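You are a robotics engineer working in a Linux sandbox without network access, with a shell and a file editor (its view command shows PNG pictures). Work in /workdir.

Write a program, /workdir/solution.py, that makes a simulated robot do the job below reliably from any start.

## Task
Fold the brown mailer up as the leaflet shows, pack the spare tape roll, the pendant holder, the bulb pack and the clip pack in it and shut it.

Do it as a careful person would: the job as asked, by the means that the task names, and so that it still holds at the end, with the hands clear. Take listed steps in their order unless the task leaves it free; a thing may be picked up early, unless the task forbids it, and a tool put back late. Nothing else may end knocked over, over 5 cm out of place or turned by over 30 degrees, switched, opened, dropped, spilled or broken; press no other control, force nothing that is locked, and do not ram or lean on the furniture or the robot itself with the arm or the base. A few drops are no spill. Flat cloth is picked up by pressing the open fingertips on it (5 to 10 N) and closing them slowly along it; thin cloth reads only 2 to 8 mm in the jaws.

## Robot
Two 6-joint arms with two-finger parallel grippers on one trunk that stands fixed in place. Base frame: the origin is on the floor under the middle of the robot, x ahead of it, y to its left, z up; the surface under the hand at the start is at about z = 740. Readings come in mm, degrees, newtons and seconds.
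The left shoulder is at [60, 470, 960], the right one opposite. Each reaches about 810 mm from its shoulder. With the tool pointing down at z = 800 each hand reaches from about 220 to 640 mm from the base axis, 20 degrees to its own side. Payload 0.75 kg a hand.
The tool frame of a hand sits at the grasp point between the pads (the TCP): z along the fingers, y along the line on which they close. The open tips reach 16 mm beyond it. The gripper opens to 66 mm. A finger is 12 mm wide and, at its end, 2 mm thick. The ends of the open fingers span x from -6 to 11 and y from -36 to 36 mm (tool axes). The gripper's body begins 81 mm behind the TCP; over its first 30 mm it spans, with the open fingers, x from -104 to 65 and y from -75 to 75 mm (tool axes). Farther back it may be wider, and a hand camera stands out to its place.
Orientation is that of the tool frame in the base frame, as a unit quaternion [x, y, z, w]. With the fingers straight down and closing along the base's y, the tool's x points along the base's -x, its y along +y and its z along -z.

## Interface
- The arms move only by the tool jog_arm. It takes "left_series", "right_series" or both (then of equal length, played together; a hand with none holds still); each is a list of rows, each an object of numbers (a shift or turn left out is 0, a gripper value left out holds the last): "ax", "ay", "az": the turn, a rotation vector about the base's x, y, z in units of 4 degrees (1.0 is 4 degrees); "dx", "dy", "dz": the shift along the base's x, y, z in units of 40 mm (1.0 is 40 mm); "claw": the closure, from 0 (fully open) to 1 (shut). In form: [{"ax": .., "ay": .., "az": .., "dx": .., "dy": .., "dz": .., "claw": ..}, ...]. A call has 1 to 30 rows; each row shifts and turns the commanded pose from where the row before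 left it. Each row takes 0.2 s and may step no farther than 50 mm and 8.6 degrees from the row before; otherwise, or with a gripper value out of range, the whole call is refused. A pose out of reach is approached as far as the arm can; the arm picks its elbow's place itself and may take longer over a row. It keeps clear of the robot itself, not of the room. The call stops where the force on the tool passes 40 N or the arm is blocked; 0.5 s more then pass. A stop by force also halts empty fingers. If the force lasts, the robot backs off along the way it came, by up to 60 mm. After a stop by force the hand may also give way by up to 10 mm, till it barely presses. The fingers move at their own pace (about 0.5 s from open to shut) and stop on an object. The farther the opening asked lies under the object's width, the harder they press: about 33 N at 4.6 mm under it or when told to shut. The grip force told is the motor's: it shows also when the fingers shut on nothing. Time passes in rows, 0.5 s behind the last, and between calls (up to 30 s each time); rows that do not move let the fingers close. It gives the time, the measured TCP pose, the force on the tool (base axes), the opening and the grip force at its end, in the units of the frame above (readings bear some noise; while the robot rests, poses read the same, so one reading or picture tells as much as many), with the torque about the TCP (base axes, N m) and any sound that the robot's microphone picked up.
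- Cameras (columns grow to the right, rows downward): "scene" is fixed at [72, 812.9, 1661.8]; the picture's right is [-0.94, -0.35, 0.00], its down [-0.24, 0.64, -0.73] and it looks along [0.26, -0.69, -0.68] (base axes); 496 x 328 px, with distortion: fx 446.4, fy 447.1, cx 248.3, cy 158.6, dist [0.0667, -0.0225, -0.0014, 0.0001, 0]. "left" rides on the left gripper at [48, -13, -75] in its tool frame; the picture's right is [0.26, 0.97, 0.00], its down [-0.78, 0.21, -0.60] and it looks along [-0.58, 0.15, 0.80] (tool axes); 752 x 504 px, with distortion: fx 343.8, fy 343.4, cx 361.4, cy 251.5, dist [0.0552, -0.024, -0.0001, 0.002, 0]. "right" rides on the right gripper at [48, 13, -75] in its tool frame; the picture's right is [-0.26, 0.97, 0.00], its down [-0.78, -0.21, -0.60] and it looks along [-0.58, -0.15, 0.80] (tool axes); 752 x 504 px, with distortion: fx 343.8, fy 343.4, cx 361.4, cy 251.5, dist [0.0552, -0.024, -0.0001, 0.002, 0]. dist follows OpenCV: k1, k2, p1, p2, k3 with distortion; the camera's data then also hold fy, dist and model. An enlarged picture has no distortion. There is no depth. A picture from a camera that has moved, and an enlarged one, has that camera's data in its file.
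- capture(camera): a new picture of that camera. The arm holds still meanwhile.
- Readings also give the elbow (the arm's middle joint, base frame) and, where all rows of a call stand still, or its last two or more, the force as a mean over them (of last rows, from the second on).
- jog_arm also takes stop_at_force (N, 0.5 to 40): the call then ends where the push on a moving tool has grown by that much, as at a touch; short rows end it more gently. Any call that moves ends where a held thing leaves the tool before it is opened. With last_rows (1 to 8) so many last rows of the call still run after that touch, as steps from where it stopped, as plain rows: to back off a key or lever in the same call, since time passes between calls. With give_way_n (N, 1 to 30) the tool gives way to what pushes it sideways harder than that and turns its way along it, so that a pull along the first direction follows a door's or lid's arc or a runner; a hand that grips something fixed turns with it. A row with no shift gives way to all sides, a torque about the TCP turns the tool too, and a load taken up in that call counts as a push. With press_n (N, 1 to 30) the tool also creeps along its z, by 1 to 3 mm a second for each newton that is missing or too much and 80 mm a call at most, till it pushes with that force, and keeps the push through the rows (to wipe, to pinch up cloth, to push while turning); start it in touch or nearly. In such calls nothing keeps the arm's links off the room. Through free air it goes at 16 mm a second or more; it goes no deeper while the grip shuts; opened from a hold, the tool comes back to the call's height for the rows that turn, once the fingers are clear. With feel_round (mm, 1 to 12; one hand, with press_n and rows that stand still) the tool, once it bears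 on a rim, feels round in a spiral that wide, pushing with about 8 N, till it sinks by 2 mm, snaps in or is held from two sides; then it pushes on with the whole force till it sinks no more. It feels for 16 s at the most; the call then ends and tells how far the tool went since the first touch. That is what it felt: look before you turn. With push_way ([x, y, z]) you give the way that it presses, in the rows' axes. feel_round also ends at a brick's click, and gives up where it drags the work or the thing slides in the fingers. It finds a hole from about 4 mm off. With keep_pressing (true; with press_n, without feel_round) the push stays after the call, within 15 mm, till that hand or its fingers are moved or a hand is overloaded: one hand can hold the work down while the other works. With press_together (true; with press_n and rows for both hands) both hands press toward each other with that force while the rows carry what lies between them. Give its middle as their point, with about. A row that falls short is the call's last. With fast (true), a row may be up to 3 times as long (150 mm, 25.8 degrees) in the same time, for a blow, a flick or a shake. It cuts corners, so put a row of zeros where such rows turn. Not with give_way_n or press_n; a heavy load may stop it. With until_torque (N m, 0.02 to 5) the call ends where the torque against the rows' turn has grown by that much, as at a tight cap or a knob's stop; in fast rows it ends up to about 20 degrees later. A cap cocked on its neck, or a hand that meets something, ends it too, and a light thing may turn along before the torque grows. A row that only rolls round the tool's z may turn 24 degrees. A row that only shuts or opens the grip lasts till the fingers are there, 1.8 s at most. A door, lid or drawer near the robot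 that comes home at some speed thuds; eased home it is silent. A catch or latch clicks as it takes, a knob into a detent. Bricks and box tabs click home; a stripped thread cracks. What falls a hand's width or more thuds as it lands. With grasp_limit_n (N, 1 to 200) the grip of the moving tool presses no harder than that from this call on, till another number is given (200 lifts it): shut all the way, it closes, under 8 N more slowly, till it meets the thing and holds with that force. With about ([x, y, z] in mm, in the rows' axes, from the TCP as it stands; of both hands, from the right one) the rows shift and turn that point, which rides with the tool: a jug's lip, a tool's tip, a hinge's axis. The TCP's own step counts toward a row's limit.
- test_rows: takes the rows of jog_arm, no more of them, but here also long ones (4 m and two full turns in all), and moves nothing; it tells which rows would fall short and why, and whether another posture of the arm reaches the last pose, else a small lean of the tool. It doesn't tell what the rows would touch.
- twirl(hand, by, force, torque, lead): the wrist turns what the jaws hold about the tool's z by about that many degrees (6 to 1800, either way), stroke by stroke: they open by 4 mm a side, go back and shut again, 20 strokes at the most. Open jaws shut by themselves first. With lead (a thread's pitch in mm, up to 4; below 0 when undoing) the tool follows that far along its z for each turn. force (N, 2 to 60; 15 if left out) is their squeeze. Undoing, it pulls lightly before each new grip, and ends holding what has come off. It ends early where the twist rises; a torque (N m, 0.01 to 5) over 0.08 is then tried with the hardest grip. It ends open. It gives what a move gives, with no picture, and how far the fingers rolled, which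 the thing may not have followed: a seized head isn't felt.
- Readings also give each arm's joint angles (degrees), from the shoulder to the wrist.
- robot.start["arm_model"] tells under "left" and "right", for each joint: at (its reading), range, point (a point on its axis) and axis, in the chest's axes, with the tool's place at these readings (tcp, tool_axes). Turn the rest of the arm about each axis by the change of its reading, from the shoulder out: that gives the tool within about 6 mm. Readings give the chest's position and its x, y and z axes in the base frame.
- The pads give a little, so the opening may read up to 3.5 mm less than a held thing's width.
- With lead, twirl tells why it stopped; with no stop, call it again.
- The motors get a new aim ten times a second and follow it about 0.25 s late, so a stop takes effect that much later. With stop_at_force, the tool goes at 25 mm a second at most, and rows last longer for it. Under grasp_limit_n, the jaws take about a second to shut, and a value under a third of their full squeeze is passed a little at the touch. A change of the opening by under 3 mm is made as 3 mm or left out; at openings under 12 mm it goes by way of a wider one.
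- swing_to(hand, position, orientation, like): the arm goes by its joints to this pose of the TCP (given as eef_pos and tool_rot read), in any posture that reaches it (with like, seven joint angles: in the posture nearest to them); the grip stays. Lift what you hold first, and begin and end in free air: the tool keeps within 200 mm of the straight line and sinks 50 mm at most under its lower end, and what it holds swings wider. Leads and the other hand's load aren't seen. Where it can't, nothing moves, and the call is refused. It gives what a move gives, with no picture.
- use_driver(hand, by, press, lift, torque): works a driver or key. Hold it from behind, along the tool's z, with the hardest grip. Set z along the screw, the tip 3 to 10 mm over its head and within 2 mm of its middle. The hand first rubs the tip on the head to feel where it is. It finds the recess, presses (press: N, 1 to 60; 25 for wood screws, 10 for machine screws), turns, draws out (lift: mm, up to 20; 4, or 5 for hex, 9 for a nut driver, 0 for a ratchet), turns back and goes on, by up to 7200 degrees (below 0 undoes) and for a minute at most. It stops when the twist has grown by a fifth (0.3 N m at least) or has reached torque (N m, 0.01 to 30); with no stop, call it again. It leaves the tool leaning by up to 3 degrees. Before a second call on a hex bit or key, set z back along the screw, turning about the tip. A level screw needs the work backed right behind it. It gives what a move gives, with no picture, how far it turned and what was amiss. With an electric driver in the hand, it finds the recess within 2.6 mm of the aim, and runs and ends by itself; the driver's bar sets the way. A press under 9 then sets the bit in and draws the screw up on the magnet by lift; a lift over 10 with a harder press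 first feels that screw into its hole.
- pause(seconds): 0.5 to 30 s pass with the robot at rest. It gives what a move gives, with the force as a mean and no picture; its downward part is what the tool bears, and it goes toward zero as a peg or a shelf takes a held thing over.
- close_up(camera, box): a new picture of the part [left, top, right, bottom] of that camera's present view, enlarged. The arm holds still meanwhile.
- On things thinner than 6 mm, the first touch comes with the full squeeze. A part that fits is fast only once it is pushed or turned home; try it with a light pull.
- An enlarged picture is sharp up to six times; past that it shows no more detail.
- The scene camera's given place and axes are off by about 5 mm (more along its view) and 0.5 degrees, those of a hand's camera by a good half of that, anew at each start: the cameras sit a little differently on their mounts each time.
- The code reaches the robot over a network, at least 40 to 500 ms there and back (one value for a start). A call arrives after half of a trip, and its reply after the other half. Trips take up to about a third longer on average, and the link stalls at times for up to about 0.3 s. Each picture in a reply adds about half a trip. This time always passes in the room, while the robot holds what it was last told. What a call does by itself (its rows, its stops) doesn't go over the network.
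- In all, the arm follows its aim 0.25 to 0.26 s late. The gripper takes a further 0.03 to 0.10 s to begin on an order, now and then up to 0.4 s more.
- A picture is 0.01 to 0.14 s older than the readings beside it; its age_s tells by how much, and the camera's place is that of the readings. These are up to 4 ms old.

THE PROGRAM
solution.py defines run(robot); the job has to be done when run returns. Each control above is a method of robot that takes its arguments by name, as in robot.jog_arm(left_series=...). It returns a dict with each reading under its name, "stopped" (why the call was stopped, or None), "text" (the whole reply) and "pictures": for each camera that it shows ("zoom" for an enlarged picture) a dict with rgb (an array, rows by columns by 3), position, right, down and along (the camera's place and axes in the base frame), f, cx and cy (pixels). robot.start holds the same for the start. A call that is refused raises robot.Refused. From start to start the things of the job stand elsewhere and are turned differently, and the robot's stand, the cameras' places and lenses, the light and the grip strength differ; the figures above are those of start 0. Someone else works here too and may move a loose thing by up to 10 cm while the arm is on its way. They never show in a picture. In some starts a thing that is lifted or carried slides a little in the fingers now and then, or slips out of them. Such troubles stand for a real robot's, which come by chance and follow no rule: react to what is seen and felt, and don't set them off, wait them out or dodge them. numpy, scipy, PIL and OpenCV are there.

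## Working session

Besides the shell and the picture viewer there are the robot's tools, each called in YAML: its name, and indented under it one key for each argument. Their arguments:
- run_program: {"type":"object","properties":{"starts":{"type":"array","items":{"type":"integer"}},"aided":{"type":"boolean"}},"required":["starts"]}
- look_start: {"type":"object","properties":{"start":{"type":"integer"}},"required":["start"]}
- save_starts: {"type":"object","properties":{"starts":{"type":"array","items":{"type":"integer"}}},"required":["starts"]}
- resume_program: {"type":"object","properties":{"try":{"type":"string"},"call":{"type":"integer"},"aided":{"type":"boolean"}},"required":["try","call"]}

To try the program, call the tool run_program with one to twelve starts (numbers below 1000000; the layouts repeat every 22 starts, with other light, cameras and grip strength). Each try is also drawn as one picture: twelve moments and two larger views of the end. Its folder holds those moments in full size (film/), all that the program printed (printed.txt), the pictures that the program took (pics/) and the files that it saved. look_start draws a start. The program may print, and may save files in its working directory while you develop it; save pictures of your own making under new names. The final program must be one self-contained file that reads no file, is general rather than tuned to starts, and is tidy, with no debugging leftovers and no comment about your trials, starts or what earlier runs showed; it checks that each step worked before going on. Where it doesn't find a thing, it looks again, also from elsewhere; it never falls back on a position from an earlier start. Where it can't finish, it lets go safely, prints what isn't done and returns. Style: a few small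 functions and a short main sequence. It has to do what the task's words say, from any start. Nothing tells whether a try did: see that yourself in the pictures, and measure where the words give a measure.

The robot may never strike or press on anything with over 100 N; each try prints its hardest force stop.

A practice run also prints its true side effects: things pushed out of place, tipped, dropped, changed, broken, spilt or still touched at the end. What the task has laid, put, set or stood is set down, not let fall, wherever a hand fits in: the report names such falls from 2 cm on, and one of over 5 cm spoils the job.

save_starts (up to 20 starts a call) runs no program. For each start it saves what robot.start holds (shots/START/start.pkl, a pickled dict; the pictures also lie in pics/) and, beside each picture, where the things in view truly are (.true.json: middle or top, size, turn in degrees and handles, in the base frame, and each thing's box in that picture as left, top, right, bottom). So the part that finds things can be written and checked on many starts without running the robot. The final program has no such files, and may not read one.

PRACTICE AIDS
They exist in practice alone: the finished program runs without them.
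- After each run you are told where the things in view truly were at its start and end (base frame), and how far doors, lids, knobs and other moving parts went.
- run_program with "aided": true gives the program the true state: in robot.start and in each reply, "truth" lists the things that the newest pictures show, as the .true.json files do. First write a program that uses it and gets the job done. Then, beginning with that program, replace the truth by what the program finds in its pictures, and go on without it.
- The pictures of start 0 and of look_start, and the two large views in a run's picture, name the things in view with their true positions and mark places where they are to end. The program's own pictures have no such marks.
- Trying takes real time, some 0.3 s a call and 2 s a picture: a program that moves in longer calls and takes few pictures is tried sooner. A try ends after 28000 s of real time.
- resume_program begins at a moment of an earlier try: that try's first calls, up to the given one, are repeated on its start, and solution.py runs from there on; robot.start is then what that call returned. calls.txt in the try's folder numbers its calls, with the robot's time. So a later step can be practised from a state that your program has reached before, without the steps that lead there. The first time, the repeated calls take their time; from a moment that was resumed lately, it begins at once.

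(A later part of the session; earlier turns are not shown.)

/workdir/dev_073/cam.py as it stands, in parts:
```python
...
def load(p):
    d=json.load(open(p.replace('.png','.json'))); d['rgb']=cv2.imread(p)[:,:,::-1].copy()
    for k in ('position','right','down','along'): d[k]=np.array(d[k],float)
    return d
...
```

run_program:
  starts: [200,201,202,203,204,205,206,207,208,209,210]

```text
start 200: the program ran to its end; ended at 1512 s after 952 calls; force stops 0; side effects: none; picture: runs/074_start200/film.png
truly, at the start (base frame, mm): brown mailer middle [385.0, -14.0, 741.0], turned -120.0 degrees; spare tape roll middle [342.0, 218.0, 748.0], turned 58.0 degrees; brown mailer inside top [389.0, -16.0, 743.0], turned -120.0 degrees; pendant holder middle [467.0, 252.0, 756.0], turned -96.0 degrees; bulb pack middle [346.0, -307.0, 755.0], turned -50.0 degrees; clip pack middle [467.0, -321.0, 751.0], turned -92.0 degrees; brown mailer right back ear middle [400.0, -155.0, 741.0], turned to 0.0 degrees (shut 90.0, open 0.0); brown mailer right inner wall middle [292.0, -175.0, 741.0], turned to 0.0 degrees (shut 90.0, open 0.0); brown mailer right wall top middle [308.0, -148.0, 741.0], turned to 0.0 degrees (shut 90.0, open 0.0); brown mailer right outer wall middle [324.0, -120.0, 741.0], turned to -0.0 degrees (shut 90.0, open 0.0); brown mailer right lid wing middle [481.0, -189.0, 741.0], turned to 0.0 degrees (shut 90.0, open 0.0); brown mailer front wall middle [312.0, 29.0, 741.0], turned to 0.0 degrees (shut 90.0, open 0.0); brown mailer left front ear middle [370.0, 128.0, 741.0], turned to -0.0 degrees (shut 90.0, open 0.0); brown mailer back wall middle [460.0, -57.0, 741.0], turned to -0.0 degrees (shut 90.0, open 0.0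); brown mailer right front ear middle [255.0, -71.0, 741.0], turned to -0.0 degrees (shut 90.0, open 0.0); brown mailer lid middle [532.0, -99.0, 741.0], turned to -0.0 degrees (shut 90.0, open 0.0)
truly, at the end (base frame, mm): brown mailer right wall top middle [383.0, -93.0, 799.0], turned to 92.0 degrees (shut 90.0, open 0.0); brown mailer left wall top middle [375.0, 87.0, 800.0], turned to 88.3 degrees (shut 90.0, open 0.0); brown mailer right outer wall middle [383.0, -96.0, 771.0], turned to 89.5 degrees (shut 90.0, open 0.0); brown mailer right inner wall middle [383.0, -89.0, 771.0], turned to 87.3 degrees (shut 90.0, open 0.0); brown mailer left outer wall middle [375.0, 91.0, 771.0], turned to 89.5 degrees (shut 90.0, open 0.0); brown mailer left inner wall middle [375.0, 83.0, 771.0], turned to 91.0 degrees (shut 90.0, open 0.0); brown mailer left lid wing middle [376.0, 77.0, 776.0], turned to 96.2 degrees (shut 90.0, open 0.0)
truly, parts that move: brown mailer right back ear turns from 90 (shut) to 0 (open) degrees: 0 at the start, -45.1 to 158 on the way, 89.5 at the end; brown mailer right inner wall turns from 90 (shut) to 0 (open) degrees: 0 at the start, 0 to 106.7 on the way, 87.3 at the end; brown mailer right wall top turns from 90 (shut) to 0 (open) degrees: 0 at the start, -4.1 to 98.5 on the way, 92 at the end; brown mailer right outer wall turns from 90 (shut) to 0 (open) degrees: -0 at the start, -4.3 to 90.4 on the way, 89.5 at the end; brown mailer right lid wing turns from 90 (shut) to 0 (open) degrees: 0 at the start, 0 to 172 on the way, 96.2 at the end; brown mailer front wall turns from 90 (shut) to 0 (open) degrees: 0 at the start, 0 to 161.9 on the way, 89.2 at the end; brown mailer left front ear turns from 90 (shut) to 0 (open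) degrees: -0 at the start, -76.1 to 166.8 on the way, 89.5 at the end; brown mailer back wall turns from 90 (shut) to 0 (open) degrees: -0 at the start, -0 to 162.7 on the way, 91.2 at the end
The mailer is folded, packed and shut.

start 201: the program ran to its end; ended at 1570 s after 932 calls; force stops 0; side effects: none; picture: runs/074_start201/film.png
truly, at the start (base frame, mm): brown mailer middle [339.0, -46.0, 741.0], turned -110.0 degrees; spare tape roll middle [300.0, 248.0, 748.0], turned 7.0 degrees; brown mailer inside top [343.0, -47.0, 743.0], turned -110.0 degrees; pendant holder middle [429.0, 298.0, 756.0], turned -126.0 degrees; bulb pack middle [290.0, -326.0, 755.0], turned -65.0 degrees; clip pack middle [435.0, -323.0, 751.0], turned -53.0 degrees; brown mailer right back ear middle [379.0, -182.0, 741.0], turned to 0.0 degrees (shut 90.0, open 0.0); brown mailer right lid wing middle [464.0, -201.0, 741.0], turned to 0.0 degrees (shut 90.0, open 0.0); brown mailer right outer wall middle [297.0, -161.0, 741.0], turned to -0.0 degrees (shut 90.0, open 0.0); brown mailer right wall top middle [287.0, -192.0, 741.0], turned to 0.0 degrees (shut 90.0, open 0.0); brown mailer right inner wall middle [276.0, -221.0, 741.0], turned to 0.0 degrees (shut 90.0, open 0.0); brown mailer back wall middle [420.0, -75.0, 741.0], turned to -0.0 degrees (shut 90.0, open 0.0); brown mailer left front ear middle [299.0, 91.0, 741.0], turned to -0.0 degrees (shut 90.0, open 0.0); brown mailer left wall top middle [391.0, 100.0, 741.0], turned to 0.0 degrees (shut 90.0, open 0.0); brown mailer left outer wall middle [380.0, 69.0, 741.0], turned to -0.0 degrees (shut 90.0, open 0.0); brown mailer lid middle [498.0, -103.0, 741.0], turned to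 -0.0 degrees (shut 90.0, open 0.0)
truly, at the end (base frame, mm): brown mailer right wall top middle [387.0, -95.0, 799.0], turned to 92.2 degrees (shut 90.0, open 0.0); brown mailer left wall top middle [381.0, 86.0, 800.0], turned to 86.5 degrees (shut 90.0, open 0.0); brown mailer right outer wall middle [387.0, -98.0, 771.0], turned to 89.5 degrees (shut 90.0, open 0.0); brown mailer right inner wall middle [386.0, -91.0, 771.0], turned to 87.1 degrees (shut 90.0, open 0.0); brown mailer left outer wall middle [381.0, 89.0, 771.0], turned to 89.5 degrees (shut 90.0, open 0.0); brown mailer left inner wall middle [381.0, 82.0, 771.0], turned to 92.8 degrees (shut 90.0, open 0.0); brown mailer left lid wing middle [382.0, 75.0, 776.0], turned to 96.4 degrees (shut 90.0, open 0.0)
truly, parts that move: brown mailer right back ear turns from 90 (shut) to 0 (open) degrees: 0 at the start, -62.9 to 159.3 on the way, 89.5 at the end; brown mailer right lid wing turns from 90 (shut) to 0 (open) degrees: 0 at the start, 0 to 172 on the way, 96.3 at the end; brown mailer right outer wall turns from 90 (shut) to 0 (open) degrees: -0 at the start, -2.9 to 90.4 on the way, 89.5 at the end; brown mailer right wall top turns from 90 (shut) to 0 (open) degrees: 0 at the start, -4.2 to 98.7 on the way, 92.2 at the end; brown mailer right inner wall turns from 90 (shut) to 0 (open) degrees: 0 at the start, 0 to 109.4 on the way, 87.1 at the end; brown mailer back wall turns from 90 (shut) to 0 (open) degrees: -0 at the start, -0 to 162.6 on the way, 91.1 at the end; brown mailer left front ear turns from 90 (shut) to 0 (open) degrees: -0 at the start, -75.6 to 167.3 on the way, 89.5 at the end; brown mailer left wall top turns from 90 (shut) to 0 (open) degrees: 0 at the start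, 0 to 98.2 on the way, 86.5 at the end
The mailer is folded, packed and shut.

start 202: the program ran to its end; ended at 1731 s after 981 calls; force stops 0; side effects: none; picture: runs/074_start202/film.png
truly, at the start (base frame, mm): brown mailer middle [377.0, -142.0, 741.0], turned -85.0 degrees; spare tape roll middle [355.0, 234.0, 748.0], turned 52.0 degrees; brown mailer inside top [381.0, -141.0, 743.0], turned -85.0 degrees; pendant holder middle [450.0, 220.0, 756.0], turned -118.0 degrees; bulb pack middle [259.0, -378.0, 755.0], turned -94.0 degrees; clip pack middle [486.0, -414.0, 751.0], turned -62.0 degrees; brown mailer right inner wall middle [392.0, -328.0, 741.0], turned to 0.0 degrees (shut 90.0, open 0.0); brown mailer right wall top middle [389.0, -296.0, 741.0], turned to 0.0 degrees (shut 90.0, open 0.0); brown mailer right outer wall middle [387.0, -264.0, 741.0], turned to -0.0 degrees (shut 90.0, open 0.0); brown mailer right back ear middle [470.0, -249.0, 741.0], turned to 0.0 degrees (shut 90.0, open 0.0); brown mailer right front ear middle [302.0, -263.0, 741.0], turned to -0.0 degrees (shut 90.0, open 0.0); brown mailer right lid wing middle [555.0, -231.0, 741.0], turned to 0.0 degrees (shut 90.0, open 0.0); brown mailer left front ear middle [284.0, -34.0, 741.0], turned to -0.0 degrees (shut 90.0, open 0.0); brown mailer left inner wall middle [362.0, 45.0, 741.0], turned to 0.0 degrees (shut 90.0, open 0.0); brown mailer left wall top middle [364.0, 13.0, 741.0], turned to 0.0 degrees (shut 90.0, open 0.0); brown mailer left outer wall middle [367.0, -19.0, 741.0], turned to -0.0 degrees (shut 90.0, open 0.0)
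truly, at the end (base frame, mm): brown mailer right wall top middle [385.0, -91.0, 799.0], turned to 92.2 degrees (shut 90.0, open 0.0); brown mailer left wall top middle [376.0, 89.0, 800.0], turned to 88.1 degrees (shut 90.0, open 0.0); brown mailer right outer wall middle [386.0, -94.0, 771.0], turned to 89.5 degrees (shut 90.0, open 0.0); brown mailer left outer wall middle [376.0, 93.0, 771.0], turned to 89.5 degrees (shut 90.0, open 0.0); brown mailer right inner wall middle [385.0, -87.0, 771.0], turned to 87.1 degrees (shut 90.0, open 0.0); brown mailer left lid wing middle [377.0, 79.0, 776.0], turned to 96.7 degrees (shut 90.0, open 0.0)
truly, parts that move: brown mailer right inner wall turns from 90 (shut) to 0 (open) degrees: 0 at the start, 0 to 109.6 on the way, 87.1 at the end; brown mailer right wall top turns from 90 (shut) to 0 (open) degrees: 0 at the start, -4 to 98.2 on the way, 92.2 at the end; brown mailer right outer wall turns from 90 (shut) to 0 (open) degrees: -0 at the start, -2.1 to 90.5 on the way, 89.5 at the end; brown mailer right back ear turns from 90 (shut) to 0 (open) degrees: 0 at the start, -69.3 to 154.2 on the way, 89.5 at the end; brown mailer right front ear turns from 90 (shut) to 0 (open) degrees: -0 at the start, -62.7 to 172 on the way, 89.5 at the end; brown mailer right lid wing turns from 90 (shut) to 0 (open) degrees: 0 at the start, 0 to 172 on the way, 96.4 at the end; brown mailer left front ear turns from 90 (shut) to 0 (open) degrees: -0 at the start, -76.2 to 168.6 on the way, 89.6 at the end; brown mailer left inner wall turns from 90 (shut) to 0 (open) degrees: 0 at the start, 0 to 109.6 on the way, 91.2 at the end
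The mailer is folded, packed and shut.

start 203: the program ran to its end; ended at 1602 s after 904 calls; force stops 0; side effects: none; picture: runs/074_start203/film.png
truly, at the start (base frame, mm): brown mailer middle [331.0, -2.0, 741.0], turned -116.0 degrees; spare tape roll middle [445.0, 275.0, 748.0], turned 79.0 degrees; brown mailer inside top [335.0, -4.0, 743.0], turned -116.0 degrees; pendant holder middle [525.0, 221.0, 756.0], turned -121.0 degrees; bulb pack middle [325.0, -324.0, 755.0], turned -93.0 degrees; clip pack middle [391.0, -355.0, 751.0], turned -75.0 degrees; brown mailer left wall top middle [398.0, 137.0, 741.0], turned to 0.0 degrees (shut 90.0, open 0.0); brown mailer left outer wall middle [384.0, 108.0, 741.0], turned to -0.0 degrees (shut 90.0, open 0.0); brown mailer left inner wall middle [412.0, 166.0, 741.0], turned to 0.0 degrees (shut 90.0, open 0.0); brown mailer left back ear middle [457.0, 64.0, 741.0], turned to 0.0 degrees (shut 90.0, open 0.0); brown mailer left front ear middle [305.0, 138.0, 741.0], turned to -0.0 degrees (shut 90.0, open 0.0); brown mailer back wall middle [408.0, -40.0, 741.0], turned to -0.0 degrees (shut 90.0, open 0.0); brown mailer front wall middle [254.0, 35.0, 741.0], turned to 0.0 degrees (shut 90.0, open 0.0); brown mailer left lid wing middle [529.0, 17.0, 741.0], turned to 0.0 degrees (shut 90.0, open 0.0); brown mailer right back ear middle [357.0, -142.0, 741.0], turned to 0.0 degrees (shut 90.0, open 0.0); brown mailer right outer wall middle [278.0, -113.0, 741.0], turned to -0.0 degrees (shut 90.0, open 0.0)
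truly, at the end (base frame, mm): brown mailer right wall top middle [381.0, -91.0, 799.0], turned to 92.6 degrees (shut 90.0, open 0.0); brown mailer left wall top middle [375.0, 89.0, 800.0], turned to 89.5 degrees (shut 90.0, open 0.0); brown mailer right outer wall middle [382.0, -95.0, 771.0], turned to 89.5 degrees (shut 90.0, open 0.0); brown mailer left outer wall middle [375.0, 92.0, 771.0], turned to 89.5 degrees (shut 90.0, open 0.0); brown mailer right inner wall middle [381.0, -88.0, 771.0], turned to 86.7 degrees (shut 90.0, open 0.0); brown mailer left inner wall middle [375.0, 85.0, 771.0], turned to 89.8 degrees (shut 90.0, open 0.0); brown mailer left lid wing middle [376.0, 78.0, 776.0], turned to 96.7 degrees (shut 90.0, open 0.0)
truly, parts that move: brown mailer left wall top turns from 90 (shut) to 0 (open) degrees: 0 at the start, 0 to 98.9 on the way, 89.5 at the end; brown mailer left outer wall turns from 90 (shut) to 0 (open) degrees: -0 at the start, -0.1 to 90.5 on the way, 89.5 at the end; brown mailer left inner wall turns from 90 (shut) to 0 (open) degrees: 0 at the start, 0 to 99.7 on the way, 89.8 at the end; brown mailer left back ear turns from 90 (shut) to 0 (open) degrees: 0 at the start, -78.8 to 156.9 on the way, 89.5 at the end; brown mailer left front ear turns from 90 (shut) to 0 (open) degrees: -0 at the start, -75.6 to 170.9 on the way, 89.5 at the end; brown mailer back wall turns from 90 (shut) to 0 (open) degrees: -0 at the start, -0 to 162.6 on the way, 91.3 at the end; brown mailer front wall turns from 90 (shut) to 0 (open) degrees: 0 at the start, 0 to 161.8 on the way, 89.2 at the end; brown mailer left lid wing turns from 90 (shut) to 0 (open) degrees: 0 at the start, 0 to 172 on the way, 96.7 at the end
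The mailer is folded, packed and shut.

start 204: the program ran to its end; ended at 1474 s after 959 calls; force stops 0; side effects: none; picture: runs/074_start204/film.png
truly, at the start (base frame, mm): brown mailer middle [333.0, -27.0, 741.0], turned -75.0 degrees; spare tape roll middle [299.0, 341.0, 748.0], turned 41.0 degrees; brown mailer inside top [337.0, -26.0, 743.0], turned -75.0 degrees; pendant holder middle [492.0, 252.0, 756.0], turned -58.0 degrees; bulb pack middle [277.0, -307.0, 755.0], turned -54.0 degrees; clip pack middle [507.0, -306.0, 751.0], turned -88.0 degrees; brown mailer left outer wall middle [302.0, 91.0, 741.0], turned to -0.0 degrees (shut 90.0, open 0.0); brown mailer left back ear middle [385.0, 105.0, 741.0], turned to 0.0 degrees (shut 90.0, open 0.0); brown mailer left wall top middle [294.0, 123.0, 741.0], turned to 0.0 degrees (shut 90.0, open 0.0); brown mailer left inner wall middle [286.0, 154.0, 741.0], turned to 0.0 degrees (shut 90.0, open 0.0); brown mailer left front ear middle [222.0, 63.0, 741.0], turned to -0.0 degrees (shut 90.0, open 0.0); brown mailer right outer wall middle [364.0, -146.0, 741.0], turned to -0.0 degrees (shut 90.0, open 0.0); brown mailer left lid wing middle [472.0, 116.0, 741.0], turned to 0.0 degrees (shut 90.0, open 0.0); brown mailer back wall middle [416.0, -6.0, 741.0], turned to -0.0 degrees (shut 90.0, open 0.0); brown mailer right front ear middle [280.0, -159.0, 741.0], turned to -0.0 degrees (shut 90.0, open 0.0); brown mailer right wall top middle [372.0, -177.0, 741.0], turned to 0.0 degrees (shut 90.0, open 0.0)
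truly, at the end (base frame, mm): brown mailer right wall top middle [383.0, -104.0, 799.0], turned to 92.3 degrees (shut 90.0, open 0.0); brown mailer left wall top middle [382.0, 76.0, 800.0], turned to 87.4 degrees (shut 90.0, open 0.0); brown mailer right outer wall middle [383.0, -107.0, 771.0], turned to 89.5 degrees (shut 90.0, open 0.0); brown mailer left outer wall middle [382.0, 80.0, 771.0], turned to 89.5 degrees (shut 90.0, open 0.0); brown mailer right inner wall middle [383.0, -100.0, 771.0], turned to 87.0 degrees (shut 90.0, open 0.0); brown mailer left inner wall middle [382.0, 72.0, 771.0], turned to 91.9 degrees (shut 90.0, open 0.0); brown mailer left lid wing middle [383.0, 66.0, 776.0], turned to 95.6 degrees (shut 90.0, open 0.0)
truly, parts that move: brown mailer left outer wall turns from 90 (shut) to 0 (open) degrees: -0 at the start, -2.1 to 90.4 on the way, 89.5 at the end; brown mailer left back ear turns from 90 (shut) to 0 (open) degrees: 0 at the start, -78.8 to 164.9 on the way, 89.5 at the end; brown mailer left wall top turns from 90 (shut) to 0 (open) degrees: 0 at the start, 0 to 99 on the way, 87.4 at the end; brown mailer left inner wall turns from 90 (shut) to 0 (open) degrees: 0 at the start, 0 to 109.7 on the way, 91.9 at the end; brown mailer left front ear turns from 90 (shut) to 0 (open) degrees: -0 at the start, -76.6 to 170.4 on the way, 89.5 at the end; brown mailer right outer wall turns from 90 (shut) to 0 (open) degrees: -0 at the start, -2.9 to 90.4 on the way, 89.5 at the end; brown mailer left lid wing turns from 90 (shut) to 0 (open) degrees: 0 at the start, 0 to 172 on the way, 95.6 at the end; brown mailer back wall turns from 90 (shut) to 0 (open) degrees: -0 at the start, -0 to 162.6 on the way, 91.1 at the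 end
The mailer is folded, packed and shut.

start 205: the program ran to its end; ended at 1504 s after 974 calls; force stops 0; side effects: none; picture: runs/074_start205/film.png
truly, at the start (base frame, mm): brown mailer middle [347.0, -49.0, 741.0], turned -111.0 degrees; spare tape roll middle [432.0, 273.0, 748.0], turned 16.0 degrees; brown mailer inside top [351.0, -50.0, 743.0], turned -111.0 degrees; pendant holder middle [310.0, 228.0, 756.0], turned -81.0 degrees; bulb pack middle [345.0, -287.0, 755.0], turned -111.0 degrees; clip pack middle [419.0, -302.0, 751.0], turned -86.0 degrees; brown mailer right back ear middle [384.0, -186.0, 741.0], turned to 0.0 degrees (shut 90.0, open 0.0); brown mailer right wall top middle [292.0, -194.0, 741.0], turned to 0.0 degrees (shut 90.0, open 0.0); brown mailer right outer wall middle [303.0, -163.0, 741.0], turned to -0.0 degrees (shut 90.0, open 0.0); brown mailer right inner wall middle [280.0, -223.0, 741.0], turned to 0.0 degrees (shut 90.0, open 0.0); brown mailer right lid wing middle [469.0, -207.0, 741.0], turned to 0.0 degrees (shut 90.0, open 0.0); brown mailer left front ear middle [310.0, 88.0, 741.0], turned to -0.0 degrees (shut 90.0, open 0.0); brown mailer back wall middle [427.0, -80.0, 741.0], turned to -0.0 degrees (shut 90.0, open 0.0); brown mailer front wall middle [268.0, -18.0, 741.0], turned to 0.0 degrees (shut 90.0, open 0.0); brown mailer left outer wall middle [391.0, 65.0, 741.0], turned to -0.0 degrees (shut 90.0, open 0.0); brown mailer right front ear middle [227.0, -126.0, 741.0], turned to -0.0 degrees (shut 90.0, open 0.0)
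truly, at the end (base frame, mm): brown mailer right wall top middle [388.0, -95.0, 799.0], turned to 92.2 degrees (shut 90.0, open 0.0); brown mailer left wall top middle [382.0, 85.0, 800.0], turned to 87.3 degrees (shut 90.0, open 0.0); brown mailer right outer wall middle [388.0, -99.0, 771.0], turned to 89.5 degrees (shut 90.0, open 0.0); brown mailer right inner wall middle [388.0, -92.0, 771.0], turned to 87.1 degrees (shut 90.0, open 0.0); brown mailer left outer wall middle [382.0, 88.0, 771.0], turned to 89.5 degrees (shut 90.0, open 0.0); brown mailer left inner wall middle [382.0, 81.0, 771.0], turned to 91.9 degrees (shut 90.0, open 0.0); brown mailer left lid wing middle [383.0, 75.0, 776.0], turned to 95.8 degrees (shut 90.0, open 0.0)
truly, parts that move: brown mailer right back ear turns from 90 (shut) to 0 (open) degrees: 0 at the start, -56.5 to 159.4 on the way, 89.5 at the end; brown mailer right wall top turns from 90 (shut) to 0 (open) degrees: 0 at the start, -4.1 to 98.3 on the way, 92.2 at the end; brown mailer right outer wall turns from 90 (shut) to 0 (open) degrees: -0 at the start, -3.4 to 90.4 on the way, 89.5 at the end; brown mailer right inner wall turns from 90 (shut) to 0 (open) degrees: 0 at the start, 0 to 107.5 on the way, 87.1 at the end; brown mailer right lid wing turns from 90 (shut) to 0 (open) degrees: 0 at the start, 0 to 172 on the way, 95.8 at the end; brown mailer left front ear turns from 90 (shut) to 0 (open) degrees: -0 at the start, -75.7 to 168.2 on the way, 89.5 at the end; brown mailer back wall turns from 90 (shut) to 0 (open) degrees: -0 at the start, -0 to 162.5 on the way, 90.9 at the end; brown mailer front wall turns from 90 (shut) to 0 (open) degrees: 0 at the start, 0 to 161.8 on the way, 89.3 at the end
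The mailer is folded, packed and shut.

start 206: the program ran to its end; ended at 1826 s after 955 calls; force stops 0; side effects: none; picture: runs/074_start206/film.png
truly, at the start (base frame, mm): brown mailer middle [358.0, -41.0, 741.0], turned -124.0 degrees; spare tape roll middle [303.0, 340.0, 748.0], turned 47.0 degrees; brown mailer inside top [361.0, -43.0, 743.0], turned -124.0 degrees; pendant holder middle [512.0, 288.0, 756.0], turned -108.0 degrees; bulb pack middle [329.0, -311.0, 755.0], turned -111.0 degrees; clip pack middle [406.0, -312.0, 751.0], turned -90.0 degrees; brown mailer right back ear middle [364.0, -183.0, 741.0], turned to 0.0 degrees (shut 90.0, open 0.0); brown mailer right lid wing middle [443.0, -221.0, 741.0], turned to 0.0 degrees (shut 90.0, open 0.0); brown mailer right wall top middle [272.0, -170.0, 741.0], turned to 0.0 degrees (shut 90.0, open 0.0); brown mailer right outer wall middle [290.0, -143.0, 741.0], turned to -0.0 degrees (shut 90.0, open 0.0); brown mailer right inner wall middle [255.0, -196.0, 741.0], turned to 0.0 degrees (shut 90.0, open 0.0); brown mailer front wall middle [287.0, 6.0, 741.0], turned to 0.0 degrees (shut 90.0, open 0.0); brown mailer left front ear middle [352.0, 101.0, 741.0], turned to -0.0 degrees (shut 90.0, open 0.0); brown mailer back wall middle [429.0, -89.0, 741.0], turned to -0.0 degrees (shut 90.0, open 0.0); brown mailer lid middle [499.0, -135.0, 741.0], turned to -0.0 degrees (shut 90.0, open 0.0); brown mailer left outer wall middle [426.0, 61.0, 741.0], turned to -0.0 degrees (shut 90.0, open 0.0)
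truly, at the end (base frame, mm): brown mailer right wall top middle [380.0, -96.0, 799.0], turned to 92.3 degrees (shut 90.0, open 0.0); brown mailer left wall top middle [375.0, 84.0, 800.0], turned to 87.1 degrees (shut 90.0, open 0.0); brown mailer right outer wall middle [380.0, -99.0, 771.0], turned to 89.5 degrees (shut 90.0, open 0.0); brown mailer right inner wall middle [380.0, -92.0, 771.0], turned to 87.0 degrees (shut 90.0, open 0.0); brown mailer left outer wall middle [375.0, 88.0, 771.0], turned to 89.5 degrees (shut 90.0, open 0.0); brown mailer left inner wall middle [375.0, 81.0, 771.0], turned to 92.2 degrees (shut 90.0, open 0.0); brown mailer left lid wing middle [376.0, 74.0, 776.0], turned to 96.8 degrees (shut 90.0, open 0.0)
truly, parts that move: brown mailer right back ear turns from 90 (shut) to 0 (open) degrees: 0 at the start, -67.5 to 165.1 on the way, 89.5 at the end; brown mailer right lid wing turns from 90 (shut) to 0 (open) degrees: 0 at the start, 0 to 172 on the way, 96.8 at the end; brown mailer right wall top turns from 90 (shut) to 0 (open) degrees: 0 at the start, -3.8 to 98.3 on the way, 92.3 at the end; brown mailer right outer wall turns from 90 (shut) to 0 (open) degrees: -0 at the start, -3.4 to 90.5 on the way, 89.5 at the end; brown mailer right inner wall turns from 90 (shut) to 0 (open) degrees: 0 at the start, 0 to 109.2 on the way, 87 at the end; brown mailer front wall turns from 90 (shut) to 0 (open) degrees: 0 at the start, 0 to 162.4 on the way, 89.3 at the end; brown mailer left front ear turns from 90 (shut) to 0 (open) degrees: -0 at the start, -77.9 to 170.7 on the way, 89.5 at the end; brown mailer back wall turns from 90 (shut) to 0 (open) degrees: -0 at the start, -0 to 162.7 on the way, 91 at the end
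The mailer is folded, packed and shut.

start 207: the program ran to its end; ended at 1484 s after 911 calls; force stops 0; side effects: none; picture: runs/074_start207/film.png
truly, at the start (base frame, mm): brown mailer middle [353.0, -7.0, 741.0], turned -67.0 degrees; spare tape roll middle [281.0, 275.0, 748.0], turned 51.0 degrees; brown mailer inside top [357.0, -5.0, 743.0], turned -67.0 degrees; pendant holder middle [553.0, 310.0, 756.0], turned -114.0 degrees; bulb pack middle [392.0, -300.0, 755.0], turned -95.0 degrees; clip pack middle [468.0, -333.0, 751.0], turned -51.0 degrees; brown mailer left back ear middle [386.0, 132.0, 741.0], turned to 0.0 degrees (shut 90.0, open 0.0); brown mailer left lid wing middle [470.0, 155.0, 741.0], turned to 0.0 degrees (shut 90.0, open 0.0); brown mailer left inner wall middle [280.0, 165.0, 741.0], turned to 0.0 degrees (shut 90.0, open 0.0); brown mailer left wall top middle [293.0, 136.0, 741.0], turned to 0.0 degrees (shut 90.0, open 0.0); brown mailer left outer wall middle [305.0, 106.0, 741.0], turned to -0.0 degrees (shut 90.0, open 0.0); brown mailer right inner wall middle [426.0, -179.0, 741.0], turned to 0.0 degrees (shut 90.0, open 0.0); brown mailer right wall top middle [413.0, -149.0, 741.0], turned to 0.0 degrees (shut 90.0, open 0.0); brown mailer right front ear middle [320.0, -145.0, 741.0], turned to -0.0 degrees (shut 90.0, open 0.0); brown mailer right outer wall middle [401.0, -120.0, 741.0], turned to -0.0 degrees (shut 90.0, open 0.0); brown mailer back wall middle [432.0, 27.0, 741.0], turned to -0.0 degrees (shut 90.0, open 0.0)
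truly, at the end (base frame, mm): brown mailer right wall top middle [388.0, -97.0, 799.0], turned to 92.2 degrees (shut 90.0, open 0.0); brown mailer left wall top middle [383.0, 83.0, 800.0], turned to 89.0 degrees (shut 90.0, open 0.0); brown mailer right outer wall middle [388.0, -100.0, 771.0], turned to 89.5 degrees (shut 90.0, open 0.0); brown mailer right inner wall middle [388.0, -93.0, 771.0], turned to 87.1 degrees (shut 90.0, open 0.0); brown mailer left outer wall middle [382.0, 87.0, 771.0], turned to 89.5 degrees (shut 90.0, open 0.0); brown mailer left inner wall middle [383.0, 80.0, 771.0], turned to 90.3 degrees (shut 90.0, open 0.0); brown mailer left lid wing middle [383.0, 73.0, 776.0], turned to 96.1 degrees (shut 90.0, open 0.0)
truly, parts that move: brown mailer left back ear turns from 90 (shut) to 0 (open) degrees: 0 at the start, -78.8 to 165.6 on the way, 89.5 at the end; brown mailer left lid wing turns from 90 (shut) to 0 (open) degrees: 0 at the start, 0 to 172 on the way, 96.1 at the end; brown mailer left inner wall turns from 90 (shut) to 0 (open) degrees: 0 at the start, 0 to 108.1 on the way, 90.3 at the end; brown mailer left wall top turns from 90 (shut) to 0 (open) degrees: 0 at the start, 0 to 99.2 on the way, 89 at the end; brown mailer left outer wall turns from 90 (shut) to 0 (open) degrees: -0 at the start, -2 to 90.5 on the way, 89.5 at the end; brown mailer right inner wall turns from 90 (shut) to 0 (open) degrees: 0 at the start, 0 to 106.4 on the way, 87.1 at the end; brown mailer right wall top turns from 90 (shut) to 0 (open) degrees: 0 at the start, -3.8 to 99 on the way, 92.2 at the end; brown mailer right front ear turns from 90 (shut) to 0 (open) degrees: -0 at the start, -65.6 to 172 on the way, 89.5 at the end
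The mailer is folded, packed and shut.

start 208: the program ran to its end; ended at 1557 s after 946 calls; force stops 0; side effects: none; picture: runs/074_start208/film.png
truly, at the start (base frame, mm): brown mailer middle [369.0, -35.0, 741.0], turned -116.0 degrees; spare tape roll middle [446.0, 261.0, 748.0], turned 64.0 degrees; brown mailer inside top [373.0, -37.0, 743.0], turned -116.0 degrees; pendant holder middle [536.0, 221.0, 756.0], turned -60.0 degrees; bulb pack middle [261.0, -312.0, 755.0], turned -85.0 degrees; clip pack middle [404.0, -287.0, 751.0], turned -84.0 degrees; brown mailer right back ear middle [395.0, -175.0, 741.0], turned to 0.0 degrees (shut 90.0, open 0.0); brown mailer right outer wall middle [316.0, -146.0, 741.0], turned to -0.0 degrees (shut 90.0, open 0.0); brown mailer right wall top middle [302.0, -175.0, 741.0], turned to 0.0 degrees (shut 90.0, open 0.0); brown mailer right inner wall middle [288.0, -203.0, 741.0], turned to 0.0 degrees (shut 90.0, open 0.0); brown mailer right lid wing middle [478.0, -202.0, 741.0], turned to 0.0 degrees (shut 90.0, open 0.0); brown mailer back wall middle [446.0, -73.0, 741.0], turned to -0.0 degrees (shut 90.0, open 0.0); brown mailer right front ear middle [243.0, -102.0, 741.0], turned to -0.0 degrees (shut 90.0, open 0.0); brown mailer lid middle [522.0, -109.0, 741.0], turned to -0.0 degrees (shut 90.0, open 0.0); brown mailer left front ear middle [343.0, 105.0, 741.0], turned to -0.0 degrees (shut 90.0, open 0.0); brown mailer left outer wall middle [422.0, 75.0, 741.0], turned to -0.0 degrees (shut 90.0, open 0.0)
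truly, at the end (base frame, mm): brown mailer right wall top middle [389.0, -98.0, 799.0], turned to 92.5 degrees (shut 90.0, open 0.0); brown mailer left wall top middle [380.0, 82.0, 800.0], turned to 89.9 degrees (shut 90.0, open 0.0); brown mailer right outer wall middle [389.0, -102.0, 771.0], turned to 89.5 degrees (shut 90.0, open 0.0); brown mailer right inner wall middle [389.0, -94.0, 771.0], turned to 86.8 degrees (shut 90.0, open 0.0); brown mailer right lid wing middle [389.0, -88.0, 776.0], turned to 96.3 degrees (shut 90.0, open 0.0); brown mailer left outer wall middle [380.0, 85.0, 771.0], turned to 89.5 degrees (shut 90.0, open 0.0); brown mailer left inner wall middle [381.0, 78.0, 771.0], turned to 89.4 degrees (shut 90.0, open 0.0); brown mailer left lid wing middle [382.0, 71.0, 776.0], turned to 96.3 degrees (shut 90.0, open 0.0)
truly, parts that move: brown mailer right back ear turns from 90 (shut) to 0 (open) degrees: 0 at the start, -78.8 to 159.3 on the way, 89.5 at the end; brown mailer right outer wall turns from 90 (shut) to 0 (open) degrees: -0 at the start, -3.4 to 90.5 on the way, 89.5 at the end; brown mailer right wall top turns from 90 (shut) to 0 (open) degrees: 0 at the start, -3.3 to 99.5 on the way, 92.5 at the end; brown mailer right inner wall turns from 90 (shut) to 0 (open) degrees: 0 at the start, 0 to 107.2 on the way, 86.8 at the end; brown mailer right lid wing turns from 90 (shut) to 0 (open) degrees: 0 at the start, 0 to 172 on the way, 96.3 at the end; brown mailer back wall turns from 90 (shut) to 0 (open) degrees: -0 at the start, -0 to 162.6 on the way, 90.9 at the end; brown mailer right front ear turns from 90 (shut) to 0 (open) degrees: -0 at the start, -51.6 to 172 on the way, 89.5 at the end; brown mailer lid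 turns from 90 (shut) to 0 (open) degrees: -0 at the start, -0.9 to 91.5 on the way, 91.4 at the end
The mailer is folded, packed and shut.

start 209: the program ran to its end; ended at 1527 s after 971 calls; force stops 0; side effects: none; picture: runs/074_start209/film.png
truly, at the start (base frame, mm): brown mailer middle [341.0, 20.0, 741.0], turned -68.0 degrees; spare tape roll middle [438.0, 314.0, 748.0], turned 45.0 degrees; brown mailer inside top [345.0, 22.0, 743.0], turned -68.0 degrees; pendant holder middle [567.0, 281.0, 756.0], turned -67.0 degrees; bulb pack middle [416.0, -295.0, 755.0], turned -118.0 degrees; clip pack middle [532.0, -299.0, 751.0], turned -57.0 degrees; brown mailer right inner wall middle [411.0, -153.0, 741.0], turned to 0.0 degrees (shut 90.0, open 0.0); brown mailer right wall top middle [399.0, -123.0, 741.0], turned to 0.0 degrees (shut 90.0, open 0.0); brown mailer right outer wall middle [387.0, -93.0, 741.0], turned to -0.0 degrees (shut 90.0, open 0.0); brown mailer right front ear middle [306.0, -118.0, 741.0], turned to -0.0 degrees (shut 90.0, open 0.0); brown mailer right back ear middle [462.0, -54.0, 741.0], turned to 0.0 degrees (shut 90.0, open 0.0); brown mailer left back ear middle [376.0, 158.0, 741.0], turned to 0.0 degrees (shut 90.0, open 0.0); brown mailer left lid wing middle [460.0, 180.0, 741.0], turned to 0.0 degrees (shut 90.0, open 0.0); brown mailer left wall top middle [283.0, 164.0, 741.0], turned to 0.0 degrees (shut 90.0, open 0.0); brown mailer left outer wall middle [295.0, 134.0, 741.0], turned to -0.0 degrees (shut 90.0, open 0.0); brown mailer left inner wall middle [271.0, 193.0, 741.0], turned to 0.0 degrees (shut 90.0, open 0.0)
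truly, at the end (base frame, mm): brown mailer right wall top middle [387.0, -95.0, 799.0], turned to 92.5 degrees (shut 90.0, open 0.0); brown mailer left wall top middle [377.0, 85.0, 800.0], turned to 89.2 degrees (shut 90.0, open 0.0); brown mailer right outer wall middle [387.0, -99.0, 771.0], turned to 89.5 degrees (shut 90.0, open 0.0); brown mailer left outer wall middle [377.0, 88.0, 771.0], turned to 89.5 degrees (shut 90.0, open 0.0); brown mailer right inner wall middle [387.0, -92.0, 771.0], turned to 86.8 degrees (shut 90.0, open 0.0); brown mailer left inner wall middle [377.0, 81.0, 771.0], turned to 90.1 degrees (shut 90.0, open 0.0); brown mailer left lid wing middle [378.0, 74.0, 776.0], turned to 96.2 degrees (shut 90.0, open 0.0)
truly, parts that move: brown mailer right inner wall turns from 90 (shut) to 0 (open) degrees: 0 at the start, 0 to 107.2 on the way, 86.8 at the end; brown mailer right wall top turns from 90 (shut) to 0 (open) degrees: 0 at the start, -3.9 to 99 on the way, 92.5 at the end; brown mailer right outer wall turns from 90 (shut) to 0 (open) degrees: -0 at the start, -2.2 to 90.4 on the way, 89.5 at the end; brown mailer right front ear turns from 90 (shut) to 0 (open) degrees: -0 at the start, -46.6 to 172 on the way, 89.5 at the end; brown mailer right back ear turns from 90 (shut) to 0 (open) degrees: 0 at the start, -61.4 to 156.1 on the way, 89.5 at the end; brown mailer left back ear turns from 90 (shut) to 0 (open) degrees: 0 at the start, -78.8 to 157 on the way, 89.5 at the end; brown mailer left lid wing turns from 90 (shut) to 0 (open) degrees: 0 at the start, -3.6 to 172 on the way, 96.2 at the end; brown mailer left wall top turns from 90 (shut) to 0 (open) degrees: 0 at the start, 0 to 97.5 on the way, 89.2 at the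 end
The mailer is folded, packed and shut.

start 210: the program ran to its end; ended at 1569 s after 965 calls; force stops 0; side effects: none; picture: runs/074_start210/film.png
truly, at the start (base frame, mm): brown mailer middle [327.0, -6.0, 741.0], turned -95.0 degrees; spare tape roll middle [378.0, 311.0, 748.0], turned 45.0 degrees; brown mailer inside top [331.0, -7.0, 743.0], turned -95.0 degrees; pendant holder middle [467.0, 268.0, 756.0], turned -91.0 degrees; bulb pack middle [318.0, -304.0, 755.0], turned -64.0 degrees; clip pack middle [446.0, -303.0, 751.0], turned -118.0 degrees; brown mailer left wall top middle [340.0, 148.0, 741.0], turned to 0.0 degrees (shut 90.0, open 0.0); brown mailer left inner wall middle [342.0, 180.0, 741.0], turned to 0.0 degrees (shut 90.0, open 0.0); brown mailer left outer wall middle [337.0, 116.0, 741.0], turned to -0.0 degrees (shut 90.0, open 0.0); brown mailer left front ear middle [253.0, 115.0, 741.0], turned to -0.0 degrees (shut 90.0, open 0.0); brown mailer left back ear middle [420.0, 101.0, 741.0], turned to 0.0 degrees (shut 90.0, open 0.0); brown mailer right wall top middle [315.0, -161.0, 741.0], turned to 0.0 degrees (shut 90.0, open 0.0); brown mailer right inner wall middle [312.0, -192.0, 741.0], turned to 0.0 degrees (shut 90.0, open 0.0); brown mailer right outer wall middle [317.0, -128.0, 741.0], turned to -0.0 degrees (shut 90.0, open 0.0); brown mailer right front ear middle [234.0, -114.0, 741.0], turned to -0.0 degrees (shut 90.0, open 0.0); brown mailer front wall middle [242.0, 1.0, 741.0], turned to 0.0 degrees (shut 90.0, open 0.0)
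truly, at the end (base frame, mm): brown mailer right wall top middle [383.0, -93.0, 799.0], turned to 92.2 degrees (shut 90.0, open 0.0); brown mailer left wall top middle [374.0, 87.0, 800.0], turned to 88.1 degrees (shut 90.0, open 0.0); brown mailer right outer wall middle [383.0, -97.0, 771.0], turned to 89.5 degrees (shut 90.0, open 0.0); brown mailer left outer wall middle [374.0, 90.0, 771.0], turned to 89.5 degrees (shut 90.0, open 0.0); brown mailer right inner wall middle [382.0, -90.0, 771.0], turned to 87.1 degrees (shut 90.0, open 0.0); brown mailer left lid wing middle [375.0, 76.0, 776.0], turned to 96.4 degrees (shut 90.0, open 0.0)
truly, parts that move: brown mailer left wall top turns from 90 (shut) to 0 (open) degrees: 0 at the start, 0 to 99 on the way, 88.1 at the end; brown mailer left inner wall turns from 90 (shut) to 0 (open) degrees: 0 at the start, 0 to 107.8 on the way, 91.2 at the end; brown mailer left outer wall turns from 90 (shut) to 0 (open) degrees: -0 at the start, -2 to 90.4 on the way, 89.5 at the end; brown mailer left front ear turns from 90 (shut) to 0 (open) degrees: -0 at the start, -76.6 to 170.9 on the way, 89.5 at the end; brown mailer left back ear turns from 90 (shut) to 0 (open) degrees: 0 at the start, -78.8 to 165.3 on the way, 89.5 at the end; brown mailer right wall top turns from 90 (shut) to 0 (open) degrees: 0 at the start, -4.1 to 98.2 on the way, 92.2 at the end; brown mailer right inner wall turns from 90 (shut) to 0 (open) degrees: 0 at the start, 0 to 109 on the way, 87.1 at the end; brown mailer right outer wall turns from 90 (shut) to 0 (open) degrees: -0 at the start, -4 to 90.4 on the way, 89.5 at the end
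The mailer is folded, packed and shut.
```

```bash
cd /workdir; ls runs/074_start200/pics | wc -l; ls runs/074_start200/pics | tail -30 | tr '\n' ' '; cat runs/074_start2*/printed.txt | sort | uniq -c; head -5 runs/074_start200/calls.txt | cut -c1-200
```

```text
180
817_right.json 817_right.png 823_right.json 823_right.png 843_left.json 843_left.png 846_right.json 846_right.png 852_right.json 852_right.png 870_left.json 870_left.png 874_right.json 874_right.png 903_left.json 903_left.png 906_right.json 906_right.png 929_left.json 929_left.png 932_right.json 932_right.png 955_left.json 955_left.png 958_right.json 958_right.png 980_left.json 980_left.png 983_right.json 983_right.png      11 The mailer is folded, packed and shut.
1 1.8 s swing_to
2 3.3 s swing_to
3 3.4 s capture
4 6.3 s swing_to
5 6.4 s capture
```

```bash
cd /workdir && cat > dev/proof.py <<'E'
"""last look into the open tray and last look at the shut mailer, for each start of a run"""
import sys,glob,json,numpy as np,cv2
from PIL import Image
tiles=[]
for d in sorted(glob.glob(f'/workdir/runs/{sys.argv[1]}_start*')):
    fs=sorted(glob.glob(d+'/pics/*_left.png'),key=lambda f:int(f.split('/')[-1].split('_')[0]))
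    fr=sorted(glob.glob(d+'/pics/*_right.png'),key=lambda f:int(f.split('/')[-1].split('_')[0]))
    row=[]
    for f in (fs[-2],fr[-2],fs[-1]):
        j=json.load(open(f[:-3]+'json')); c=(np.array([383,-3,785])-j['position'])@np.column_stack([j['right'],j['down'],j['along']])
        x,y=int(j['f']*c[0]/c[2]+j['cx']),int(j['f']*c[1]/c[2]+j['cy'])
        row.append(np.array(Image.open(f).convert('RGB').crop((x-115,y-115,x+115,y+115)).resize((200,200))))
    t=np.hstack(row).copy(); t=np.clip(t*1.35,0,255).astype(np.uint8); cv2.putText(t,d[-3:],(4,16),0,.6,(255,255,0),2); tiles.append(t)
if len(tiles)%2: tiles.append(tiles[0]*0)
Image.fromarray(np.vstack([np.hstack(tiles[i:i+2]) for i in range(0,len(tiles),2)])).save(f'/workdir/v/proof_{sys.argv[1]}.png')
E
python3 dev/proof.py 074
```

```text
(no output)
```

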